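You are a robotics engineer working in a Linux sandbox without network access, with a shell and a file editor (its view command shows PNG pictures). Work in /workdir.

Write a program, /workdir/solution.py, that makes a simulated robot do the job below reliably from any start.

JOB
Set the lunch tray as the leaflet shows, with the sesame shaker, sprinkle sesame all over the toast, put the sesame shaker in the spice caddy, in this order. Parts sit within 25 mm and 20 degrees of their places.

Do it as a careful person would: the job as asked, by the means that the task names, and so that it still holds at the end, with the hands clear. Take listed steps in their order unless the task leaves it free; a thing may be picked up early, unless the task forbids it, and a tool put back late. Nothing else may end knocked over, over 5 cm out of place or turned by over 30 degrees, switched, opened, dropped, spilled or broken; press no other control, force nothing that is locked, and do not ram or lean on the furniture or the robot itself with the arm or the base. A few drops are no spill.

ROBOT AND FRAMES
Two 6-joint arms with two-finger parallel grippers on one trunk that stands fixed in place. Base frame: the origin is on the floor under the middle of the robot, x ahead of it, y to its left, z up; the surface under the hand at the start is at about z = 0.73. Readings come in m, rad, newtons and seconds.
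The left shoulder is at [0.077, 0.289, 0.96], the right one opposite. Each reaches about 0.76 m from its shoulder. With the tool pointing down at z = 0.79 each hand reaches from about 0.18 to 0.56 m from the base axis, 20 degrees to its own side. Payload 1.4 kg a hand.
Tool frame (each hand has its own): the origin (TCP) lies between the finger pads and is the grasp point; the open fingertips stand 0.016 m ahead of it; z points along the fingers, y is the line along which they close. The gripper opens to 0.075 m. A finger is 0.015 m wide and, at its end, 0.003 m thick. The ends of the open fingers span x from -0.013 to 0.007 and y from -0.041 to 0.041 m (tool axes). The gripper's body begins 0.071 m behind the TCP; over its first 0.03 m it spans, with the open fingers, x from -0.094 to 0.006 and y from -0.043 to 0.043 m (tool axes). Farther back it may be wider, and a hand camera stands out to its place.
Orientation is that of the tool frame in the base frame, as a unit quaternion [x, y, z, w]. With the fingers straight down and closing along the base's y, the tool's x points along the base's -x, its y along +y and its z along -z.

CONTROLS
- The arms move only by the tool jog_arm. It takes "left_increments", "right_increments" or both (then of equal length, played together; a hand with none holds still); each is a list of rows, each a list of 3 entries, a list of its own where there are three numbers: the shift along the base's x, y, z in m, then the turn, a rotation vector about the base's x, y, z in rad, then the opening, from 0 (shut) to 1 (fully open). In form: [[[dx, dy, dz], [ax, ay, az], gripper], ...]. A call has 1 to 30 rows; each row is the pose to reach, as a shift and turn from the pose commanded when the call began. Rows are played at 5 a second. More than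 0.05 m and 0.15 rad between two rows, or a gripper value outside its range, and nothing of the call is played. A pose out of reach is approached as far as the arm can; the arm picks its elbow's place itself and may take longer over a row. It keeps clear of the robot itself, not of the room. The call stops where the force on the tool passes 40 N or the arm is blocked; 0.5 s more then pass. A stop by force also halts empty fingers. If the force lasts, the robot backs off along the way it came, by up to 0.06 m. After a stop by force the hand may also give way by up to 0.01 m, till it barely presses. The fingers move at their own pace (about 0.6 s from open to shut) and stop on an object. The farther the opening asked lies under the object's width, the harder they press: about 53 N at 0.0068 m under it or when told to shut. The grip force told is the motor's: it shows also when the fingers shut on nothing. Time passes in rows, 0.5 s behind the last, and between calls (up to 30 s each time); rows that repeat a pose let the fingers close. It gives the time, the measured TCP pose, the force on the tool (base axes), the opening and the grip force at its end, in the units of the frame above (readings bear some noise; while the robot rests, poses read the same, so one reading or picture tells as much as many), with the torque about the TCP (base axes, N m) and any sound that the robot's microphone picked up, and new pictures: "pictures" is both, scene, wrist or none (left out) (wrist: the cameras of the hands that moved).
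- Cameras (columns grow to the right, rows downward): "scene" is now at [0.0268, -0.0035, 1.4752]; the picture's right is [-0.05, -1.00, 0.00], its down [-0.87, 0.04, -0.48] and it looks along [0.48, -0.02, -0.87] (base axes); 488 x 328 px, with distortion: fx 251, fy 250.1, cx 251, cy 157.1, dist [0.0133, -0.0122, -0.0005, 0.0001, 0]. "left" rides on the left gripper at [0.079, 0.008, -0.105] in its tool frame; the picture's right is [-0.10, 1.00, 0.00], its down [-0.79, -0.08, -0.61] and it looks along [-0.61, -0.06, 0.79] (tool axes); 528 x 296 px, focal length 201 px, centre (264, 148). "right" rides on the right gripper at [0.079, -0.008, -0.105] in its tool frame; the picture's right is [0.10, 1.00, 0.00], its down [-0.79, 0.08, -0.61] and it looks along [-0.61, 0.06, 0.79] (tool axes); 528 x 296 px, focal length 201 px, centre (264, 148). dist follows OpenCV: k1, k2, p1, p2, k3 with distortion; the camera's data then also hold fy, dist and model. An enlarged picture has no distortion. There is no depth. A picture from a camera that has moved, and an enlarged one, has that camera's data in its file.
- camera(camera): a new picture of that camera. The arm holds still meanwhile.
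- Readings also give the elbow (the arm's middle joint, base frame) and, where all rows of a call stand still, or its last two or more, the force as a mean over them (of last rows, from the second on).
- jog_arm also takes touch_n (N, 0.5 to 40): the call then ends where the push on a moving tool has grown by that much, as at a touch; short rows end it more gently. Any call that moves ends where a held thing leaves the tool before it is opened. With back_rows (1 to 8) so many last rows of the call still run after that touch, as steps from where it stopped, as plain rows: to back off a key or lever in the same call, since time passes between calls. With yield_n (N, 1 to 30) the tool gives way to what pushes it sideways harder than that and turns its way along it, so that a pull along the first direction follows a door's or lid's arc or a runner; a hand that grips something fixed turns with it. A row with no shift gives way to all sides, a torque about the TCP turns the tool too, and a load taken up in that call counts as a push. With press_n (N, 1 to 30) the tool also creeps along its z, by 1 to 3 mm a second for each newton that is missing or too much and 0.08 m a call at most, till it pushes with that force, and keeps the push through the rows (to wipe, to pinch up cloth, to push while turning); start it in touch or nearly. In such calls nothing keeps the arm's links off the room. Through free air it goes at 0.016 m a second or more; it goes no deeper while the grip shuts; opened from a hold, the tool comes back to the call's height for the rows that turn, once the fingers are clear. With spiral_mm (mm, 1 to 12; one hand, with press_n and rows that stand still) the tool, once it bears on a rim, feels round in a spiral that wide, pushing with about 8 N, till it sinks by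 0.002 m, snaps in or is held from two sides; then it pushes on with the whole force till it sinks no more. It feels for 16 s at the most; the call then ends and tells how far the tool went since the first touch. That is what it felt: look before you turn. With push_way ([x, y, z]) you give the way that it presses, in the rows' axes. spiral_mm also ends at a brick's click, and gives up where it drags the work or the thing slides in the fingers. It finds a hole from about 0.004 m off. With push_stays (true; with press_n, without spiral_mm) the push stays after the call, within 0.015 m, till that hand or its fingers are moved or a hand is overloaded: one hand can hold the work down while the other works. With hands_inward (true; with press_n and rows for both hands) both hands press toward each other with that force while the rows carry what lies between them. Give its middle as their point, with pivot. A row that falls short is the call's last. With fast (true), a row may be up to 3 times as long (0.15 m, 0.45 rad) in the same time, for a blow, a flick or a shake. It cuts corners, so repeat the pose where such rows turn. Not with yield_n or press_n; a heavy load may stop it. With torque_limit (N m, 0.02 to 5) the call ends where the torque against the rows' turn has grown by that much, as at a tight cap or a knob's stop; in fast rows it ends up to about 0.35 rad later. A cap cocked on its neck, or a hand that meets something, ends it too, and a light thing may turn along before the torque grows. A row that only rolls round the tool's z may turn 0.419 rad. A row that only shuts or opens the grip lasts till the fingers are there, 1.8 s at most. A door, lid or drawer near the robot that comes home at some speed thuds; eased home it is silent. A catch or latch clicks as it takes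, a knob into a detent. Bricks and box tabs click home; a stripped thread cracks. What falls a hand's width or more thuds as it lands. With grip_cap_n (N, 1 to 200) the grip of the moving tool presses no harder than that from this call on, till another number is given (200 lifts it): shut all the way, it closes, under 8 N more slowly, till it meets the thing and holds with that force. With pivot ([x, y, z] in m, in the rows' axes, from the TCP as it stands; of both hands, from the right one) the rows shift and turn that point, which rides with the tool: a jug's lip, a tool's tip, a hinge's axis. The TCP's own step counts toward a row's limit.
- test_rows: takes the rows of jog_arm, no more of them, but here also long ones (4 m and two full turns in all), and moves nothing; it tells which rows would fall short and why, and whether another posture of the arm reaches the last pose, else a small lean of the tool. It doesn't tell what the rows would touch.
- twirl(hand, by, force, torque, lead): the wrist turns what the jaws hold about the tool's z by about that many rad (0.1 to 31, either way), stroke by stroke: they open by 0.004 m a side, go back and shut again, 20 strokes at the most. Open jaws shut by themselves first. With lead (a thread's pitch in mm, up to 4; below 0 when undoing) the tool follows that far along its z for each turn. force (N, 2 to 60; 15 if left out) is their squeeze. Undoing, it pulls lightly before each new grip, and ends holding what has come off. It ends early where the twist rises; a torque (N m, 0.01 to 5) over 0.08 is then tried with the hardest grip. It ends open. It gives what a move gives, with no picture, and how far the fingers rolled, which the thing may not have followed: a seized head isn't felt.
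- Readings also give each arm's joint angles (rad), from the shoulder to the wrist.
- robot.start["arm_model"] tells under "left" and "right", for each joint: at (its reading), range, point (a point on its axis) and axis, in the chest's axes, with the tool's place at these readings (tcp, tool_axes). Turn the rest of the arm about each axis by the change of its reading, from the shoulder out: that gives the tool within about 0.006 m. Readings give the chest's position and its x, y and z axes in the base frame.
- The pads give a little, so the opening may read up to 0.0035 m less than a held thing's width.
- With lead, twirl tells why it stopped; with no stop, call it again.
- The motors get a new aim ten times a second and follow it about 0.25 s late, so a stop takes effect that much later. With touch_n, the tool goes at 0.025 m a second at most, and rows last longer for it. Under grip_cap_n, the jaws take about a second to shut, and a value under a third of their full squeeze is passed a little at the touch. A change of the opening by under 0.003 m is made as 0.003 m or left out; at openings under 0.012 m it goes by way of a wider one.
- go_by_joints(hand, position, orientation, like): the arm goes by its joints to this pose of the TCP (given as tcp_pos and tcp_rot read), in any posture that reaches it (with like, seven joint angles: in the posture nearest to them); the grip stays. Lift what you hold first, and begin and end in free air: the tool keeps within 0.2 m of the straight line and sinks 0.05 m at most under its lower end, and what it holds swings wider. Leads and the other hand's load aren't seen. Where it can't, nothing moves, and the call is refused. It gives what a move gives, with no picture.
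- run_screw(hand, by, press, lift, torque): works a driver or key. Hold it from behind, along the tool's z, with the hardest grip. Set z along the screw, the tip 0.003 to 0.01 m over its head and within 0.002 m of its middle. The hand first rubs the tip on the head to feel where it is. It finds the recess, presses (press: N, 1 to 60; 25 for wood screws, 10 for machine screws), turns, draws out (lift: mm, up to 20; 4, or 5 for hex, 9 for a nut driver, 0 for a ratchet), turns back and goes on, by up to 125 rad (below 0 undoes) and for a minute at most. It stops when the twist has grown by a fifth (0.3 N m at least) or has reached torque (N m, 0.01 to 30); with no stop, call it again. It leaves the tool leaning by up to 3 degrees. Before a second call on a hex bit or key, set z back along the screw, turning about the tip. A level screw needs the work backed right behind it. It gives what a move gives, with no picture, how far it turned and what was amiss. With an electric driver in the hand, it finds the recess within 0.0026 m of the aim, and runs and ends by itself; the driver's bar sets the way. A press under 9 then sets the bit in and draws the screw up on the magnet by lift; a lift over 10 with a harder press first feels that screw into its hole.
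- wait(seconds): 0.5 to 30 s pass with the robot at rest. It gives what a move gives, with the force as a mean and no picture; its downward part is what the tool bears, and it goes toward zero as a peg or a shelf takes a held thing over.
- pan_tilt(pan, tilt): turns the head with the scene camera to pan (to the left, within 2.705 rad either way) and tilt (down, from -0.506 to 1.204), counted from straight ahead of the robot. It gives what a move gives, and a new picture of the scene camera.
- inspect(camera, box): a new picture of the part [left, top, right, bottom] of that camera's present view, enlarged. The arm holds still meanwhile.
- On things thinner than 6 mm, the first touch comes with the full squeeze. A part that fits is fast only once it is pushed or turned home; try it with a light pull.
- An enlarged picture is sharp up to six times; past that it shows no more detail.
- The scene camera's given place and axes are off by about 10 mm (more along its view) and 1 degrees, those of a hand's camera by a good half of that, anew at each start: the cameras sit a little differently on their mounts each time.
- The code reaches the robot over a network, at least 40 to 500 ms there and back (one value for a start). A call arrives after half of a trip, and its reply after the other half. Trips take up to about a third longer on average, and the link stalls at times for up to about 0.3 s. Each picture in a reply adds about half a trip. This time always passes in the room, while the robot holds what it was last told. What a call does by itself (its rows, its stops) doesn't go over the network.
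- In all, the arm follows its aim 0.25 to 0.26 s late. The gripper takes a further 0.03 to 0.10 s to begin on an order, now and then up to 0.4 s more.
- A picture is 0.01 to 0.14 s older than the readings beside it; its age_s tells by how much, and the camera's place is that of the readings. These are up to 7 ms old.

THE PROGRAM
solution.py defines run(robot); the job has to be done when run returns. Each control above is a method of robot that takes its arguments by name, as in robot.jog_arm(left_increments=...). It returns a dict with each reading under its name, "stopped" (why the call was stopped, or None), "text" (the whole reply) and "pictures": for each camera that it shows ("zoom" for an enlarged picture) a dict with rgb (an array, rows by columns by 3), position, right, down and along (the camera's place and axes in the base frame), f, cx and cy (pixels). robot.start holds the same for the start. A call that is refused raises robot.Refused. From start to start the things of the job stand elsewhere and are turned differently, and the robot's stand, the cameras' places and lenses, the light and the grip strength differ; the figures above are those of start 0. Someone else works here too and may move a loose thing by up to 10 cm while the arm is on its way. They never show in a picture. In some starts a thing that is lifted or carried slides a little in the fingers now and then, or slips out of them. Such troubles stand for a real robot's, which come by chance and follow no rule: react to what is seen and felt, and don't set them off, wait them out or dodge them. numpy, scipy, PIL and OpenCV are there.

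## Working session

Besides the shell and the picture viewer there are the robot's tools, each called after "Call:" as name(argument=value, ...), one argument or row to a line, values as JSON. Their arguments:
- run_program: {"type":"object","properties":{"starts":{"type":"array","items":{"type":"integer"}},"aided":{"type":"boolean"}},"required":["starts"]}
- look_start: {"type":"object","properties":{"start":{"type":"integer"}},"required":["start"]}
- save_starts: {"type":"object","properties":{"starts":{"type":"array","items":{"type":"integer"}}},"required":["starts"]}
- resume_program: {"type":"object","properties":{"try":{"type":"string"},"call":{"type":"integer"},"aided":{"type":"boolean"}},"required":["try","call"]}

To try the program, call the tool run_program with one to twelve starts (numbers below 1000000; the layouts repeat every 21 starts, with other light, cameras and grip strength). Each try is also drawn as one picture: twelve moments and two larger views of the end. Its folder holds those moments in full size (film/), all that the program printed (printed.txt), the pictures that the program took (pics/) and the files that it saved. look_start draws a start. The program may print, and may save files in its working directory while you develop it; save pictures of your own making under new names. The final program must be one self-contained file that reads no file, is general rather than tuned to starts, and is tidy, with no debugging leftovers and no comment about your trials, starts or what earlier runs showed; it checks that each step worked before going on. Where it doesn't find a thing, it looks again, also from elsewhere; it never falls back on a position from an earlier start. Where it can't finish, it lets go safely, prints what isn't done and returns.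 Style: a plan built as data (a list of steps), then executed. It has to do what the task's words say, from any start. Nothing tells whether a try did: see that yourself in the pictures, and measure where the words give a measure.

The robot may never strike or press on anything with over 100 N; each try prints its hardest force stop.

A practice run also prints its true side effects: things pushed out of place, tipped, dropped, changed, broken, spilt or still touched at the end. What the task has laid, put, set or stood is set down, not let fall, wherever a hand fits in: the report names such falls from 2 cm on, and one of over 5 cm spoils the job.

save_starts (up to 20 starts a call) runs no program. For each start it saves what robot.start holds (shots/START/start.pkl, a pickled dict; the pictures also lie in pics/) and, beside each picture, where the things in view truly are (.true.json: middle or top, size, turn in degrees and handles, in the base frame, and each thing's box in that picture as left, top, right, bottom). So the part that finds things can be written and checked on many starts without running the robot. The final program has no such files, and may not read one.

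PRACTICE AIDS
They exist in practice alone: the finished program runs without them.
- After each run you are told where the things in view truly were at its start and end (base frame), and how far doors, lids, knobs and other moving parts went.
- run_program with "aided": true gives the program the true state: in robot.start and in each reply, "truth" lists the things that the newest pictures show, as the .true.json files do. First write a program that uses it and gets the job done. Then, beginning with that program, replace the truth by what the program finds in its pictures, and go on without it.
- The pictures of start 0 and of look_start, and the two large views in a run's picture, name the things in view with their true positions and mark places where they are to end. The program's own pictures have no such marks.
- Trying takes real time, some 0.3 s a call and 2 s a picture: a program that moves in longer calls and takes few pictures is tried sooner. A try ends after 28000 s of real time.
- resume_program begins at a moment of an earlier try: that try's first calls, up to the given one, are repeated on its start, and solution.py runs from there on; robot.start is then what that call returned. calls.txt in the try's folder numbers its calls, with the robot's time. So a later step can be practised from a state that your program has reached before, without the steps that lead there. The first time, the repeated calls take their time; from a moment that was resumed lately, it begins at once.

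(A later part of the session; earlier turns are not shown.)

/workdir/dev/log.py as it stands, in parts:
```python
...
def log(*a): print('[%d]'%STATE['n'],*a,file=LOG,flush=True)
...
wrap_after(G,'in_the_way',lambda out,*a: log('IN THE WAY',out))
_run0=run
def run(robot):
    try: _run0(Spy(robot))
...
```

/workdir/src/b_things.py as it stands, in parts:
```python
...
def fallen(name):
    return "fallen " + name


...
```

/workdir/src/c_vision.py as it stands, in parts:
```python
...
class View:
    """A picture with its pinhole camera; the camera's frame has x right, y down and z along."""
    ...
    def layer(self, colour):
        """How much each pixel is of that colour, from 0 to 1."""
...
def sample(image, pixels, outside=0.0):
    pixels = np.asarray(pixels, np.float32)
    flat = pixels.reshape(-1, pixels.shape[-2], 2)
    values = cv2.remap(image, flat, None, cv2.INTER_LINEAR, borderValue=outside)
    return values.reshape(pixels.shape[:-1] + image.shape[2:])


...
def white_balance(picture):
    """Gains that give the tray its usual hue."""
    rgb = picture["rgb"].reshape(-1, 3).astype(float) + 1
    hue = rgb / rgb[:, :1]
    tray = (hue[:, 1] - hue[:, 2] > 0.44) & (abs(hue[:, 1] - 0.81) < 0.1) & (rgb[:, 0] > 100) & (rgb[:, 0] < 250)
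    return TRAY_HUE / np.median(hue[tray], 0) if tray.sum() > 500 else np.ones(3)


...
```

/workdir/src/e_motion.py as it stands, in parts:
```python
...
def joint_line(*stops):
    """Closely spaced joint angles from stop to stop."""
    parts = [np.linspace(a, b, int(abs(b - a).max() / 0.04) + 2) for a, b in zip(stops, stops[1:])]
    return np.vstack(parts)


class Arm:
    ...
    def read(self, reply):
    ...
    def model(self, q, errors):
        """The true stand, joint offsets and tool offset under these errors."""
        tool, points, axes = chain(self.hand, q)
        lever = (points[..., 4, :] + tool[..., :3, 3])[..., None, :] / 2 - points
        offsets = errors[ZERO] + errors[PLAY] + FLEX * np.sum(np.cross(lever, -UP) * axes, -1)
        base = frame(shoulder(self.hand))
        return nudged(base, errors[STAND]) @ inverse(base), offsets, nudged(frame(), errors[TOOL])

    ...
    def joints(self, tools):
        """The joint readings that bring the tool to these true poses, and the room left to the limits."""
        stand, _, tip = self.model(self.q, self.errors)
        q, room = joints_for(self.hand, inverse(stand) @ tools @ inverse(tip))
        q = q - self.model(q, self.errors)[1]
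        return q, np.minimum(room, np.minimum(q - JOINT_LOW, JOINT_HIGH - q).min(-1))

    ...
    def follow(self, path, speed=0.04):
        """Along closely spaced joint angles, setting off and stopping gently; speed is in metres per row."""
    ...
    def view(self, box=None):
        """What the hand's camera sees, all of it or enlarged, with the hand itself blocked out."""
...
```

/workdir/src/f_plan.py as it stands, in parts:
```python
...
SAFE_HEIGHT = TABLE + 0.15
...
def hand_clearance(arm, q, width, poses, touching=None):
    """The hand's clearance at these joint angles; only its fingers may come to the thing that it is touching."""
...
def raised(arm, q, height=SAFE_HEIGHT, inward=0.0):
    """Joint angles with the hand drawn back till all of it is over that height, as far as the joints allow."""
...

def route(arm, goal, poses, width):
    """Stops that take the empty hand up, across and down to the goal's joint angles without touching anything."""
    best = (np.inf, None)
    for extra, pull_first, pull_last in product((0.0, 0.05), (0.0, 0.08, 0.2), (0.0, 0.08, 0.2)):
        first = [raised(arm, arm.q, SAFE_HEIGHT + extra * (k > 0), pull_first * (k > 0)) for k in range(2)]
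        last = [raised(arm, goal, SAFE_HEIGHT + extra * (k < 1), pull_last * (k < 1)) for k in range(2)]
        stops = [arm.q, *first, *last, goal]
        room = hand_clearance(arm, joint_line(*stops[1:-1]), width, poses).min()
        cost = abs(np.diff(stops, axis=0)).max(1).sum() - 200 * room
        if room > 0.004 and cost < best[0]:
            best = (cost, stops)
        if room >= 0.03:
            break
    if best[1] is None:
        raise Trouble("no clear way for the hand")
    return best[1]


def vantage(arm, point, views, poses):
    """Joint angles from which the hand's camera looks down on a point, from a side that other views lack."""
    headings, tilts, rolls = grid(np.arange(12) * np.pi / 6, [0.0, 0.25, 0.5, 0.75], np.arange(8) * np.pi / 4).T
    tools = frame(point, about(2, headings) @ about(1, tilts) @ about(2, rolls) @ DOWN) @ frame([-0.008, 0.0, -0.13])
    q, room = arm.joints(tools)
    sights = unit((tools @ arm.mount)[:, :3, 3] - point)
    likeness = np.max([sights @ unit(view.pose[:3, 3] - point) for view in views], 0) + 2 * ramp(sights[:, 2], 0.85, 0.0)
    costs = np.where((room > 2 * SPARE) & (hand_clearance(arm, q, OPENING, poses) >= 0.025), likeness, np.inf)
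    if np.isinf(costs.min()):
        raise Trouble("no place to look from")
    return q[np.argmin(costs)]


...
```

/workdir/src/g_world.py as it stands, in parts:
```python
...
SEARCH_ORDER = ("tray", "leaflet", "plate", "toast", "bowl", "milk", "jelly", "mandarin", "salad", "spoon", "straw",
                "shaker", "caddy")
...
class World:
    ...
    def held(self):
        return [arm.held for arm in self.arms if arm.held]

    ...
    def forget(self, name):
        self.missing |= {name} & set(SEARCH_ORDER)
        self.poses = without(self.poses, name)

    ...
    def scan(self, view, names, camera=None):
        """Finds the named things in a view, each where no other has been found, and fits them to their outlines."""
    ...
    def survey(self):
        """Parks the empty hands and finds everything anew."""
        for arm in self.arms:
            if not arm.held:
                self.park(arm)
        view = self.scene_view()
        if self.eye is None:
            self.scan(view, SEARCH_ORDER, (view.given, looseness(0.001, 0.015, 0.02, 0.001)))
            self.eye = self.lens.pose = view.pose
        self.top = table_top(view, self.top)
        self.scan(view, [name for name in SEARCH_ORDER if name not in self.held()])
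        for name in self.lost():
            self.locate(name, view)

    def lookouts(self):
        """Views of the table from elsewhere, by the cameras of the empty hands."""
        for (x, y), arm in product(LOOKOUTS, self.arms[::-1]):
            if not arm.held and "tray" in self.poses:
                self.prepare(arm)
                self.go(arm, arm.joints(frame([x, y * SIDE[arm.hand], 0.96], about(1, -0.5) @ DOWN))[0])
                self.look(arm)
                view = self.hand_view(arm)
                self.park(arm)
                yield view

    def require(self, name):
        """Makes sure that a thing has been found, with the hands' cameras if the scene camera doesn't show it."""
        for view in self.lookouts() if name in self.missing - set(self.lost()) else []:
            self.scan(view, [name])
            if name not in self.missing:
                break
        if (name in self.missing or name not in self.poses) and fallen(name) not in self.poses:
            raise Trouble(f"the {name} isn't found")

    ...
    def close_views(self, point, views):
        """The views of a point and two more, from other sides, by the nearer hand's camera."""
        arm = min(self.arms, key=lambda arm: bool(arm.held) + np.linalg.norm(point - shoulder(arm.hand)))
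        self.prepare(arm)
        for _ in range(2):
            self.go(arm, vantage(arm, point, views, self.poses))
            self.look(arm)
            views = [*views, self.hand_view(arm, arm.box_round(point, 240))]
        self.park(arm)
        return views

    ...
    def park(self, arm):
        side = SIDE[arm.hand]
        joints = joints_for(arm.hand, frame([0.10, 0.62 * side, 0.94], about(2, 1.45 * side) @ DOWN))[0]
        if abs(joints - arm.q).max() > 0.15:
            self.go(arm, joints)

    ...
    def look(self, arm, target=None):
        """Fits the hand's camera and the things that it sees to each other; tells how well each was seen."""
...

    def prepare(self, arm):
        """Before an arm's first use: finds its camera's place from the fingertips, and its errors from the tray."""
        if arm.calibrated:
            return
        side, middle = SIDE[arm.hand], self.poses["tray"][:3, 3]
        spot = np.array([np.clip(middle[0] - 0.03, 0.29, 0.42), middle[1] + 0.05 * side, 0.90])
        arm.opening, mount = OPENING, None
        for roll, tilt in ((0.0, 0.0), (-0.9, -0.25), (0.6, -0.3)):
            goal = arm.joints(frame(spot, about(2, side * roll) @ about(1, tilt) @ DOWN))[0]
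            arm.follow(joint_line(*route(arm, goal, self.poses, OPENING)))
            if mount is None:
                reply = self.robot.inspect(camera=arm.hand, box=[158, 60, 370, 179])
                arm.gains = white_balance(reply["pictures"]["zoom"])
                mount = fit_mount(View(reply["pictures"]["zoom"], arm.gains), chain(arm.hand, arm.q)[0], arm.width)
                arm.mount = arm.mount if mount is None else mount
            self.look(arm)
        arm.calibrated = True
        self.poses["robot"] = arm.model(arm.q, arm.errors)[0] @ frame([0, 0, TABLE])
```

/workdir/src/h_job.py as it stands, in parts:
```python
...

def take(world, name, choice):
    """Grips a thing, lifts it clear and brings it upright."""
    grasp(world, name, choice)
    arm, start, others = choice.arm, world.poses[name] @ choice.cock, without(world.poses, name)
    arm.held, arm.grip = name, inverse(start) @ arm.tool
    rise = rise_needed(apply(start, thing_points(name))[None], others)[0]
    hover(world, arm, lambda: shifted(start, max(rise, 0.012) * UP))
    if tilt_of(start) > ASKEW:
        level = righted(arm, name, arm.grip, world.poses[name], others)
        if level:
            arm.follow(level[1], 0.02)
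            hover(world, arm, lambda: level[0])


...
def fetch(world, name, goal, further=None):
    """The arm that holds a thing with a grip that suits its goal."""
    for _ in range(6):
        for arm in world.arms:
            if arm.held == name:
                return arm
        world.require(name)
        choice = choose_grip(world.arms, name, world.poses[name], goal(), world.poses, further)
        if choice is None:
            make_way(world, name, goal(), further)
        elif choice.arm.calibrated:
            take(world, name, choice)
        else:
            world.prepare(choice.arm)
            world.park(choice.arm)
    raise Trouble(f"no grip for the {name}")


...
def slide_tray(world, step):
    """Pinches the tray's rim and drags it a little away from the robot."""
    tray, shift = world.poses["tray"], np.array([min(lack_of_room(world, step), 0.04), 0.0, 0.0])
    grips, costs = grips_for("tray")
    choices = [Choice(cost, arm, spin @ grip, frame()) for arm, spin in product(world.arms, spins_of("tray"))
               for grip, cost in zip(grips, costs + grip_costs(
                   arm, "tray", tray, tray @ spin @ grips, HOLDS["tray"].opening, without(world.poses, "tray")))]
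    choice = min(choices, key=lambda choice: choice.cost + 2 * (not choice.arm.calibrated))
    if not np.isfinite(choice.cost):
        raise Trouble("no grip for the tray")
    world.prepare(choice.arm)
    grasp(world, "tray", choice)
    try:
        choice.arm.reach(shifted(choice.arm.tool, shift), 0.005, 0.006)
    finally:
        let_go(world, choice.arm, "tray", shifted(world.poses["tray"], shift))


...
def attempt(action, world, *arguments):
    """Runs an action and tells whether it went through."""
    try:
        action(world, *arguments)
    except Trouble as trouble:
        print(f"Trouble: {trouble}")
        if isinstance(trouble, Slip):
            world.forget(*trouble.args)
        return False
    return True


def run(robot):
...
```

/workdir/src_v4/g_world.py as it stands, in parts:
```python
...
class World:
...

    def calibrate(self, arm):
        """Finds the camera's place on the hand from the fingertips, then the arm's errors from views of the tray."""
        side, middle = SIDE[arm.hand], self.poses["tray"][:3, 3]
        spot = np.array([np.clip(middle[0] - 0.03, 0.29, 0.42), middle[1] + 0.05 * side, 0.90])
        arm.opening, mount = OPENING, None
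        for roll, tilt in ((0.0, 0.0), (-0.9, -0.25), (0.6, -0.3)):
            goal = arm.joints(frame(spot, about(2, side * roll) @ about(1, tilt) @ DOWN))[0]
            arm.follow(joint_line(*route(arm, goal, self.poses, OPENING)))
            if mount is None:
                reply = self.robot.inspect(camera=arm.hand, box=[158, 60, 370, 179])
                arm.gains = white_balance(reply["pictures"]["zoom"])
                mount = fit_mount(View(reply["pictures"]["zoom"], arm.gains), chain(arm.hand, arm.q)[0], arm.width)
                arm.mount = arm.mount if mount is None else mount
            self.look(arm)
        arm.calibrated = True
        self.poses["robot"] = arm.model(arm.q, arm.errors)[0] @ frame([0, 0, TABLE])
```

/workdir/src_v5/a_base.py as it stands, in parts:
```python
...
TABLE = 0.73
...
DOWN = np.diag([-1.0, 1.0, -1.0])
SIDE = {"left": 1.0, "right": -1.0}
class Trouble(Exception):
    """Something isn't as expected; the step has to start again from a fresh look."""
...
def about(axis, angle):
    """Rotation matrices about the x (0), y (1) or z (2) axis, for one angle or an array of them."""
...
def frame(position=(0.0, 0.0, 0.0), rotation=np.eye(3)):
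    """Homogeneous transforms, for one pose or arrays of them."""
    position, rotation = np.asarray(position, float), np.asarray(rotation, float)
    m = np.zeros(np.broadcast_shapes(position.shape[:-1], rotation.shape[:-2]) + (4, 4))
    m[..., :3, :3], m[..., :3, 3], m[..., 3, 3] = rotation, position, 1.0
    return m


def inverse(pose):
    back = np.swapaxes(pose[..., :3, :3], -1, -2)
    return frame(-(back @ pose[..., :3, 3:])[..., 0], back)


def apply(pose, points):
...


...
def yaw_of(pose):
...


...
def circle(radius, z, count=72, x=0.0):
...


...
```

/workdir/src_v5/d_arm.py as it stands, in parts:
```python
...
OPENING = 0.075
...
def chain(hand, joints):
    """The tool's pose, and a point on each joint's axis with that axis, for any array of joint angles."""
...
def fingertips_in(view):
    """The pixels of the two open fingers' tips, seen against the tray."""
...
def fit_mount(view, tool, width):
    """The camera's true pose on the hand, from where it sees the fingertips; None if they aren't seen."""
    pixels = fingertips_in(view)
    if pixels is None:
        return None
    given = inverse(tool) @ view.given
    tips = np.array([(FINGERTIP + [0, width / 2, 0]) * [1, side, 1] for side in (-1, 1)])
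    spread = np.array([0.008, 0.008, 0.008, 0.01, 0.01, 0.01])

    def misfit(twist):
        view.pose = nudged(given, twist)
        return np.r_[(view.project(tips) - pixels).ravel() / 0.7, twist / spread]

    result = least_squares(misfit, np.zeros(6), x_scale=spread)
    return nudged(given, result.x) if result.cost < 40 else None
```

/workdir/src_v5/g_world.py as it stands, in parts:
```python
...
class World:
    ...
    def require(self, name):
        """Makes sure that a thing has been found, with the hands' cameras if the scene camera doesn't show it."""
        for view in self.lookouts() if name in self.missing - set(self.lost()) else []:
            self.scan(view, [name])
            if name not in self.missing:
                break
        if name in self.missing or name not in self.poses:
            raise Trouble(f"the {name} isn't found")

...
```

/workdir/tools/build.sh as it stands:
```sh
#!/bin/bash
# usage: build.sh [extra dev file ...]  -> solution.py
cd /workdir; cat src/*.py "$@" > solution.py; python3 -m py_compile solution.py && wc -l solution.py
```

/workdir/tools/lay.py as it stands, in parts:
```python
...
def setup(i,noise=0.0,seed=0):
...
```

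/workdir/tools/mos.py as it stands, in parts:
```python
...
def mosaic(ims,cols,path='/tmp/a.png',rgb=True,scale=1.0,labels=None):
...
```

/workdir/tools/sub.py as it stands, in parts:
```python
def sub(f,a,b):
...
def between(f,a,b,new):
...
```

```bash
cd /workdir; cat > /tmp/t1.py <<'E'
exec(open('/workdir/tools/lay.py').read())
for i in range(20):
    P,arms=setup(i); m=P['tray'][:3,3]; s=''
    for a in arms:
        side=SIDE[a.hand]
        spot=np.array([np.clip(m[0]-0.07,0.28,0.42),m[1]+0.02*side,0.89])
        r=[]
        for roll,tilt in ((0.0, 0.0), (-0.9, -0.25), (0.6, -0.3)):
            T=frame(spot,about(2,side*roll)@about(1,tilt)@DOWN); r.append(float(a.joints(T)[1]))
        T=frame(spot,DOWN); cam=(T@a.mount)[:3,3]; ins=[]
        for sd in(-1,1):
            tip=apply(T,[0.005,sd*0.039,0.016]); p=cam+(tip-cam)*(cam[2]-0.734)/(cam[2]-tip[2]); l=apply(inverse(P['tray']),p)
            ins.append(min(0.18-abs(l[0]),0.14-abs(l[1])))
        s+=' %s room %s inside %.0f'%(a.hand[0],np.round(r,2),1000*min(ins))
    print(i,m[:2].round(2),'%.0f'%np.degrees(yaw_of(P['tray'])),s)
E
python3 /tmp/t1.py
```

```text
0 [ 0.42 -0.  ] -80  l room [0.35 0.7  0.48] inside 87 r room [0.35 0.7  0.48] inside 84
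1 [0.36 0.02] -89  l room [0.47 0.78 0.53] inside 85 r room [0.43 0.75 0.48] inside 86
2 [ 0.38 -0.1 ] -92  l room [0.17 0.57 0.24] inside 85 r room [0.53 0.8  0.65] inside 87
3 [0.42 0.08] 175  l room [0.44 0.76 0.61] inside 45 r room [0.12 0.56 0.27] inside 47
4 [ 0.39 -0.06] -88  l room [0.29 0.66 0.37] inside 85 r room [0.47 0.78 0.59] inside 85
5 [0.29 0.04] -89  l room [0.51 0.8  0.57] inside 68 r room [0.39 0.72 0.42] inside 66
6 [0.48 0.04] -90  l room [0.28 0.66 0.51] inside 85 r room [-0.1   0.46  0.27] inside 84
7 [0.38 0.  ] -88  l room [0.43 0.75 0.51] inside 85 r room [0.42 0.74 0.49] inside 85
8 [ 0.38 -0.03] -90  l room [0.37 0.71 0.44] inside 85 r room [0.46 0.77 0.55] inside 86
9 [ 0.36 -0.1 ] -91  l room [0.26 0.62 0.29] inside 84 r room [0.54 0.81 0.64] inside 85
10 [0.42 0.06] -90  l room [0.43 0.75 0.58] inside 85 r room [0.19 0.6  0.33] inside 84
11 [0.41 0.05] 178  l room [0.43 0.75 0.57] inside 45 r room [0.24 0.63 0.37] inside 46
12 [ 0.48 -0.  ] -90  l room [0.16 0.59 0.4 ] inside 85 r room [0.16 0.59 0.4 ] inside 85
13 [ 0.41 -0.01] -83  l room [0.34 0.7  0.47] inside 87 r room [0.36 0.71 0.49] inside 85
14 [ 0.43 -0.02] 177  l room [0.28 0.65 0.42] inside 45 r room [0.36 0.71 0.51] inside 46
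15 [ 0.42 -0.06] -87  l room [0.18 0.59 0.32] inside 86 r room [0.43 0.75 0.58] inside 85
16 [ 0.47 -0.06] -91  l room [-0.13  0.39  0.22] inside 85 r room [0.33 0.69 0.55] inside 85
17 [ 0.44 -0.  ] -93  l room [0.3  0.67 0.45] inside 85 r room [0.3  0.67 0.46] inside 86
18 [0.44 0.08] -91  l room [0.42 0.74 0.6 ] inside 85 r room [-0.04  0.45  0.22] inside 86
19 [ 0.34 -0.02] -93  l room [0.44 0.75 0.48] inside 84 r room [0.48 0.78 0.53] inside 87
```

```bash
cd /workdir; cat tools/sub.py; cat > /tmp/e1.py <<'E'
exec(open('/workdir/tools/sub.py').read())
between('d_arm.py','def fingertips_in(view):','def fit_mount','''def fingertips_in(view):
    """The pixels of the two open fingers' tips; None unless both stand out against the tray."""
    tray = view.layer("yellow") > 0.5
    if tray.mean() < 0.2:
        return None
    red, _, blue = np.moveaxis(cv2.GaussianBlur(view.rgb, (0, 0), 0.8), -1, 0)
    dark = np.uint8((red - blue < 0.33 * np.median((red - blue)[tray])) & (red < 0.7 * np.median(red[tray])))
    dark, tips = cv2.morphologyEx(dark, cv2.MORPH_OPEN, np.ones((2, 2))), []
    for half in np.array_split(np.arange(view.size[0]), 2):
        _, parts, stats, _ = cv2.connectedComponentsWithStats(dark[:, half])
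        v, u = np.nonzero(parts == np.argmax(np.r_[0, stats[1:, cv2.CC_STAT_AREA]]))
        top = v <= v.min() + 2
        tips.append([half[u[top]].mean(), v.min() + 2.5 - top.sum() / (v == v.min() + 2).sum()])
    halo = np.array(tips)[:, None] - circle(8.0, 0.0, 24)[:13, :2]
    return np.array(tips) if sample(view.layer("yellow"), halo).mean(1).min() > 0.7 else None


''')
E
cp -r src src_v6; python3 /tmp/e1.py; cat > /tmp/t2.py <<'E'
exec(open('/workdir/tools/dv.py').read())
import json
G={}; exec(open('/workdir/src_v6/a_base.py').read()+open('/workdir/src_v6/d_arm.py').read(),G)
ims=[];lab=[];n=0
for f in sorted(glob.glob('/workdir/runs/0[34]*/pics/*_zoom.json')):
    j=json.load(open(f))
    if abs(j['f']-500)>8: continue
    j['rgb']=cv2.imread(f[:-5]+'.png')[...,::-1]
    v=View(j,white_balance(j)); a=fingertips_in(v); b=G['fingertips_in'](v); n+=1
    if a is None or b is None or abs(a-b).max()>0.3:
        im=np.ascontiguousarray(j['rgb'])
        for t,c in ((a,(255,0,0)),(b,(0,0,255))):
            for p in ([] if t is None else t): cv2.circle(im,tuple(p.astype(int)),7 if t is a else 11,c,2)
        ims.append(im); lab.append(f.split('/')[-3]+' '+f.split('/')[-1][:3]+(' None' if a is None else ''))
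print(n,len(ims)); mosaic(ims[-30:],6,labels=lab[-30:],scale=0.42)
E
python3 /tmp/t2.py
```

```text
def sub(f,a,b):
    f=f if f[0]=='/' else '/workdir/'+('' if '/' in f else 'src/')+f; s=open(f).read(); assert s.count(a)>=1,(f,a); open(f,'w').write(s.replace(a,b))
def between(f,a,b,new):
    f=f if f[0]=='/' else '/workdir/'+('' if '/' in f else 'src/')+f; s=open(f).read(); i=s.index(a); j=s.index(b,i+1) if b else len(s); open(f,'w').write(s[:i]+new+s[j:])
81 45
```

View /tmp/a.png

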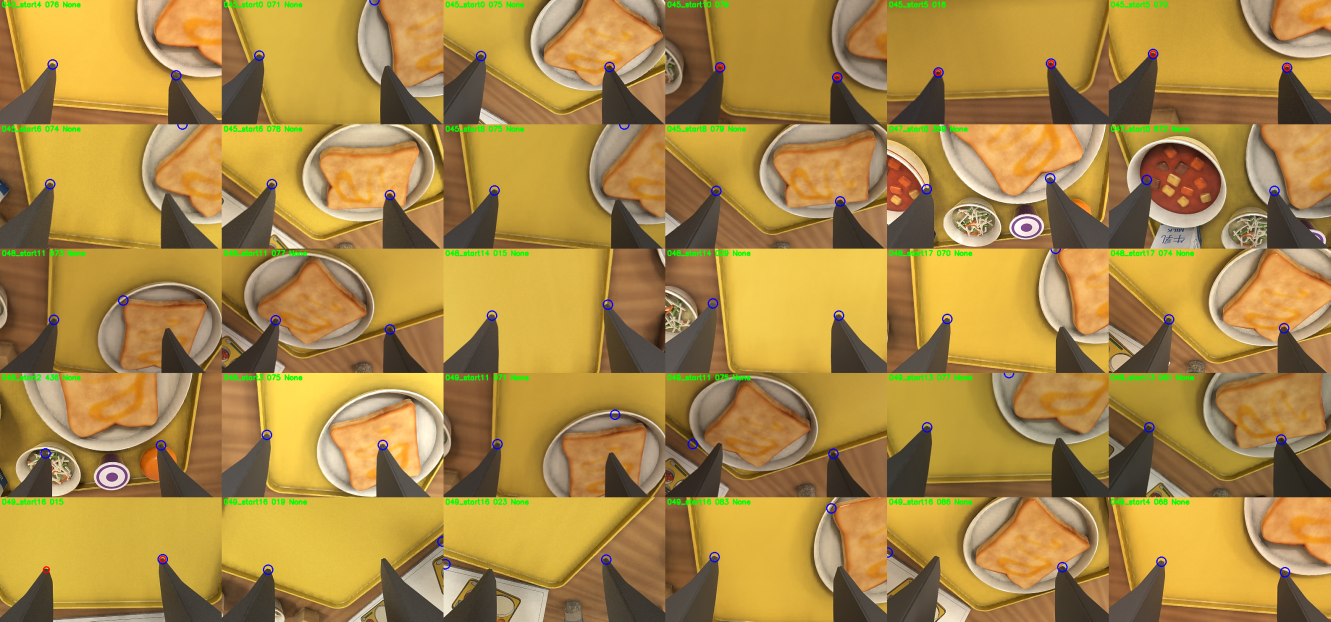

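```bash
cd /workdir; grep -n "DROP jelly" runs/049_start13/log.txt; awk '/DROP jelly/{f=1} f' runs/049_start13/log.txt | cut -c1-200 | head -24; grep -B12 "DROP jelly" runs/049_start13/log.txt | cut -c1-200 | grep -v look; ls runs/049_start13 | tail -30 | tr '\n' ' '; ls runs/049_start13/film
```

```text
144:[384] DROP jelly
[384] DROP jelly
[385]   fingers 0.071 width 0.0707 grip 0.0 F [ 1.2  0.5 -1.5]
[385] TROUBLE the jelly slipped out of the fingers
[385] TROUBLE no clear way for the hand
[385] TROUBLE the jelly isn't found
[385] TROUBLE no clear way for the hand
[385] TROUBLE the jelly isn't found
[385] TROUBLE no clear way for the hand
[385] TROUBLE the jelly isn't found
[385] TROUBLE no clear way for the hand
[385] TROUBLE the jelly isn't found
[385] TROUBLE no clear way for the hand
[385] TROUBLE the jelly isn't found
[385] TROUBLE no clear way for the hand
[385] TROUBLE the jelly isn't found
[385] TROUBLE no clear way for the hand
[385] TROUBLE the jelly isn't found
[385] TROUBLE no clear way for the hand
[385] TROUBLE no clear way for the hand
[385] END cpu 33
[385] FINAL pla[ 3 -3] bow[1 0] sal[-5  5] mil[-2 -5] man[ 1 -5] jel[143 -40]
[349]   travel heights [12.  36.1] cost 0.55
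[358]   fingers 0.063 width 0.0629 grip 0.0 F [-1.8 -2.2  0.4]
[367] sticks_out True
[367] scan missing  tra0.74 lea1.00 pla0.97 toa0.74 bow0.73 mil0.73 jel0.76 man0.98 sal0.96 spo1.00 sha0.69 cad0.82
[367] TAKE jelly right tilt 41 at [-2.6 -0.7 33.6] cock [0.0, 0.0, 0.0] cost 1.5 cpu 32
[377]   fingers 0.000 width 0.0502 grip 8.8 F [ 0.5 -0.1  0.7]
[384] DROP jelly
v181.jpg v188.jpg v191.jpg v193.jpg v196.jpg v210.jpg v213.jpg v215.jpg v236.jpg v240.jpg v243.jpg v254.jpg v257.jpg v260.jpg v265.jpg v268.jpg v305.jpg v312.jpg v315.jpg v318.jpg v335.jpg v337.jpg v339.jpg v346.jpg v350.jpg v353.jpg v367.jpg v369.jpg v372.jpg v380.jpg 00_0s.png
01_25s.png
02_69s.png
03_91s.png
04_117s.png
05_176s.png
06_225s.png
07_319s.png
08_401s.png
09_503s.png
10_693s.png
11_750s.png
```

View /workdir/runs/049_start13/film/11_750s.png

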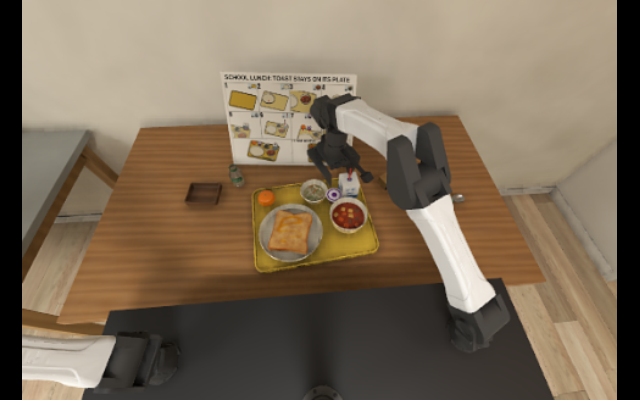

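```bash
cd /workdir; cat > /tmp/e2.py <<'E'
exec(open('/workdir/tools/sub.py').read())
between('d_arm.py','def fingertips_in(view):','def fit_mount','''def fingertips_in(view):
    """The pixels of the two open fingers' tips; None unless both stand out against the tray or the wood."""
    tray = view.layer("yellow") > 0.5
    if tray.mean() < 0.1:
        return None
    red, _, blue = np.moveaxis(cv2.GaussianBlur(view.rgb, (0, 0), 0.8), -1, 0)
    warmth = (red - blue) / np.median((red - blue)[tray])
    dark = np.uint8((warmth < 0.33) & (red < 0.7 * np.median(red[tray])))
    dark, tips = cv2.morphologyEx(dark, cv2.MORPH_OPEN, np.ones((2, 2))), []
    for half in np.array_split(np.arange(view.size[0]), 2):
        _, parts, stats, _ = cv2.connectedComponentsWithStats(dark[:, half])
        v, u = np.nonzero(parts == np.argmax(np.r_[0, stats[1:, cv2.CC_STAT_AREA]]))
        top = v <= v.min() + 2
        tips.append([half[u[top]].mean(), v.min() + 2.5 - top.sum() / (v == v.min() + 2).sum()])
    halo = np.array(tips)[:, None] - circle(8.0, 0.0, 24)[:13, :2]
    return np.array(tips) if np.mean(sample(warmth, halo) > 0.45, 1).min() > 0.8 else None


''')
sub('d_arm.py','result.cost < 40','result.cost < 12')
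between('f_plan.py','def route(','def vantage','''def route(arm, goal, poses, width):
    """Stops that take the empty hand up, across and down to the goal's joint angles without touching anything.

    A hand that starts too near to something only has to get no nearer.
    """
    best = (np.inf, None)
    for extra, pull_first, pull_last in product((0.0, 0.05), (0.0, 0.08, 0.2), (0.0, 0.08, 0.2)):
        first = [raised(arm, arm.q, SAFE_HEIGHT + extra * (k > 0), pull_first * (k > 0)) for k in range(2)]
        last = [raised(arm, goal, SAFE_HEIGHT + extra * (k < 1), pull_last * (k < 1)) for k in range(2)]
        stops = [arm.q, *first, *last, goal]
        room = hand_clearance(arm, joint_line(*stops[1:-1]), width, poses)
        cost = abs(np.diff(stops, axis=0)).max(1).sum() - 200 * room.min() - 50 * room.mean()
        if np.all(room > np.minimum(np.maximum.accumulate(room) - 0.002, 0.004)) and cost < best[0]:
            best = (cost, stops)
        if room.min() >= 0.03:
            break
    if best[1] is None:
        raise Trouble("no clear way for the hand")
    return best[1]


''')
between('g_world.py','    def prepare(self, arm):',None,'''    def calibrate(self, arm):
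        """Finds the place of a hand's camera from the fingertips, and the arm's errors from three views of the tray."""
        side, middle = SIDE[arm.hand], self.poses["tray"][:3, 3]
        spot = np.array([np.clip(middle[0] - 0.08, 0.27, 0.38), middle[1] + 0.04 * side, 0.89])
        arm.opening, mount = OPENING, None
        for roll, tilt in ((0.0, 0.0), (-0.9, -0.25), (0.6, -0.3)):
            goal = arm.joints(frame(spot, about(2, side * roll) @ about(1, tilt) @ DOWN))[0]
            arm.follow(joint_line(*route(arm, goal, self.poses, OPENING)))
            if mount is None:
                reply = self.robot.inspect(camera=arm.hand, box=[158, 60, 370, 179])
                arm.gains = white_balance(reply["pictures"]["zoom"])
                mount = fit_mount(View(reply["pictures"]["zoom"], arm.gains), chain(arm.hand, arm.q)[0], arm.width)
                arm.mount = arm.mount if mount is None else mount
            self.look(arm)
        arm.calibrated = True
        self.poses["robot"] = arm.model(arm.q, arm.errors)[0] @ frame([0, 0, TABLE])
        self.park(arm)
''')
sub('g_world.py','''            if not arm.held and "tray" in self.poses:
                self.prepare(arm)
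''','''            if arm.calibrated and not arm.held:
''')
sub('g_world.py','''        self.prepare(arm)
        for _ in range(2):''','''        for _ in range(2):''')
sub('g_world.py','''        self.scan(view, [name for name in SEARCH_ORDER if name not in self.held()])
''','''        self.scan(view, [name for name in SEARCH_ORDER if name not in self.held()])
        for arm in self.arms:
            if not arm.calibrated:
                self.require("tray")
                self.calibrate(arm)
''')
sub('g_world.py','''        if (name in self.missing or name not in self.poses) and fallen(name) not in self.poses:''','''        if name in self.missing or name not in self.poses:''')
sub('h_job.py','''        elif choice.arm.calibrated:
            take(world, name, choice)
        else:
            world.prepare(choice.arm)
            world.park(choice.arm)
''','''        else:
            take(world, name, choice)
''')
sub('h_job.py','''    choice = min(choices, key=lambda choice: choice.cost + 2 * (not choice.arm.calibrated))''','''    choice = min(choices, key=itemgetter(0))''')
sub('h_job.py','''    world.prepare(choice.arm)
''','')
sub('h_job.py','''    try:
        action(world, *arguments)
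    except Trouble as trouble:
        print(f"Trouble: {trouble}")
        if isinstance(trouble, Slip):
            world.forget(*trouble.args)
        return False
    return True
''','''    try:
        action(world, *arguments)
    except Exception as trouble:
        print(f"{type(trouble).__name__}: {trouble}")
        if isinstance(trouble, Slip):
            world.forget(*trouble.args)
        return False
    return True
''')
sub('dev/log.py','''_run0=run
''','''_att0=attempt
def attempt(action,world,*a):
    def act(*b):
        try: action(*b)
        except Trouble: raise
        except Exception: log('TROUBLE CRASH',traceback.format_exc()[-700:]); raise
    return _att0(act,world,*a)
_run0=run
''')
E
python3 /tmp/e2.py && grep -n "prepare\|calibrated" src/*.py dev/t_resume.py dev/t_drop.py; cat dev/t_resume.py; python3 /tmp/t2.py
```

```text
src/e_motion.py:26:        self.gains, self.calibrated = np.ones(3), False
src/g_world.py:133:            if not arm.calibrated:
src/g_world.py:142:            if arm.calibrated and not arm.held:
src/g_world.py:279:        arm.calibrated = True
_wi=World.__init__
def _winit(self,robot):
    _wi(self,robot); self.taken={'straw','spoon'}
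World.__init__=_winit
81 43
```

```bash
cd /workdir; tools/build.sh dev/log.py
```

```text
2236 solution.py
```

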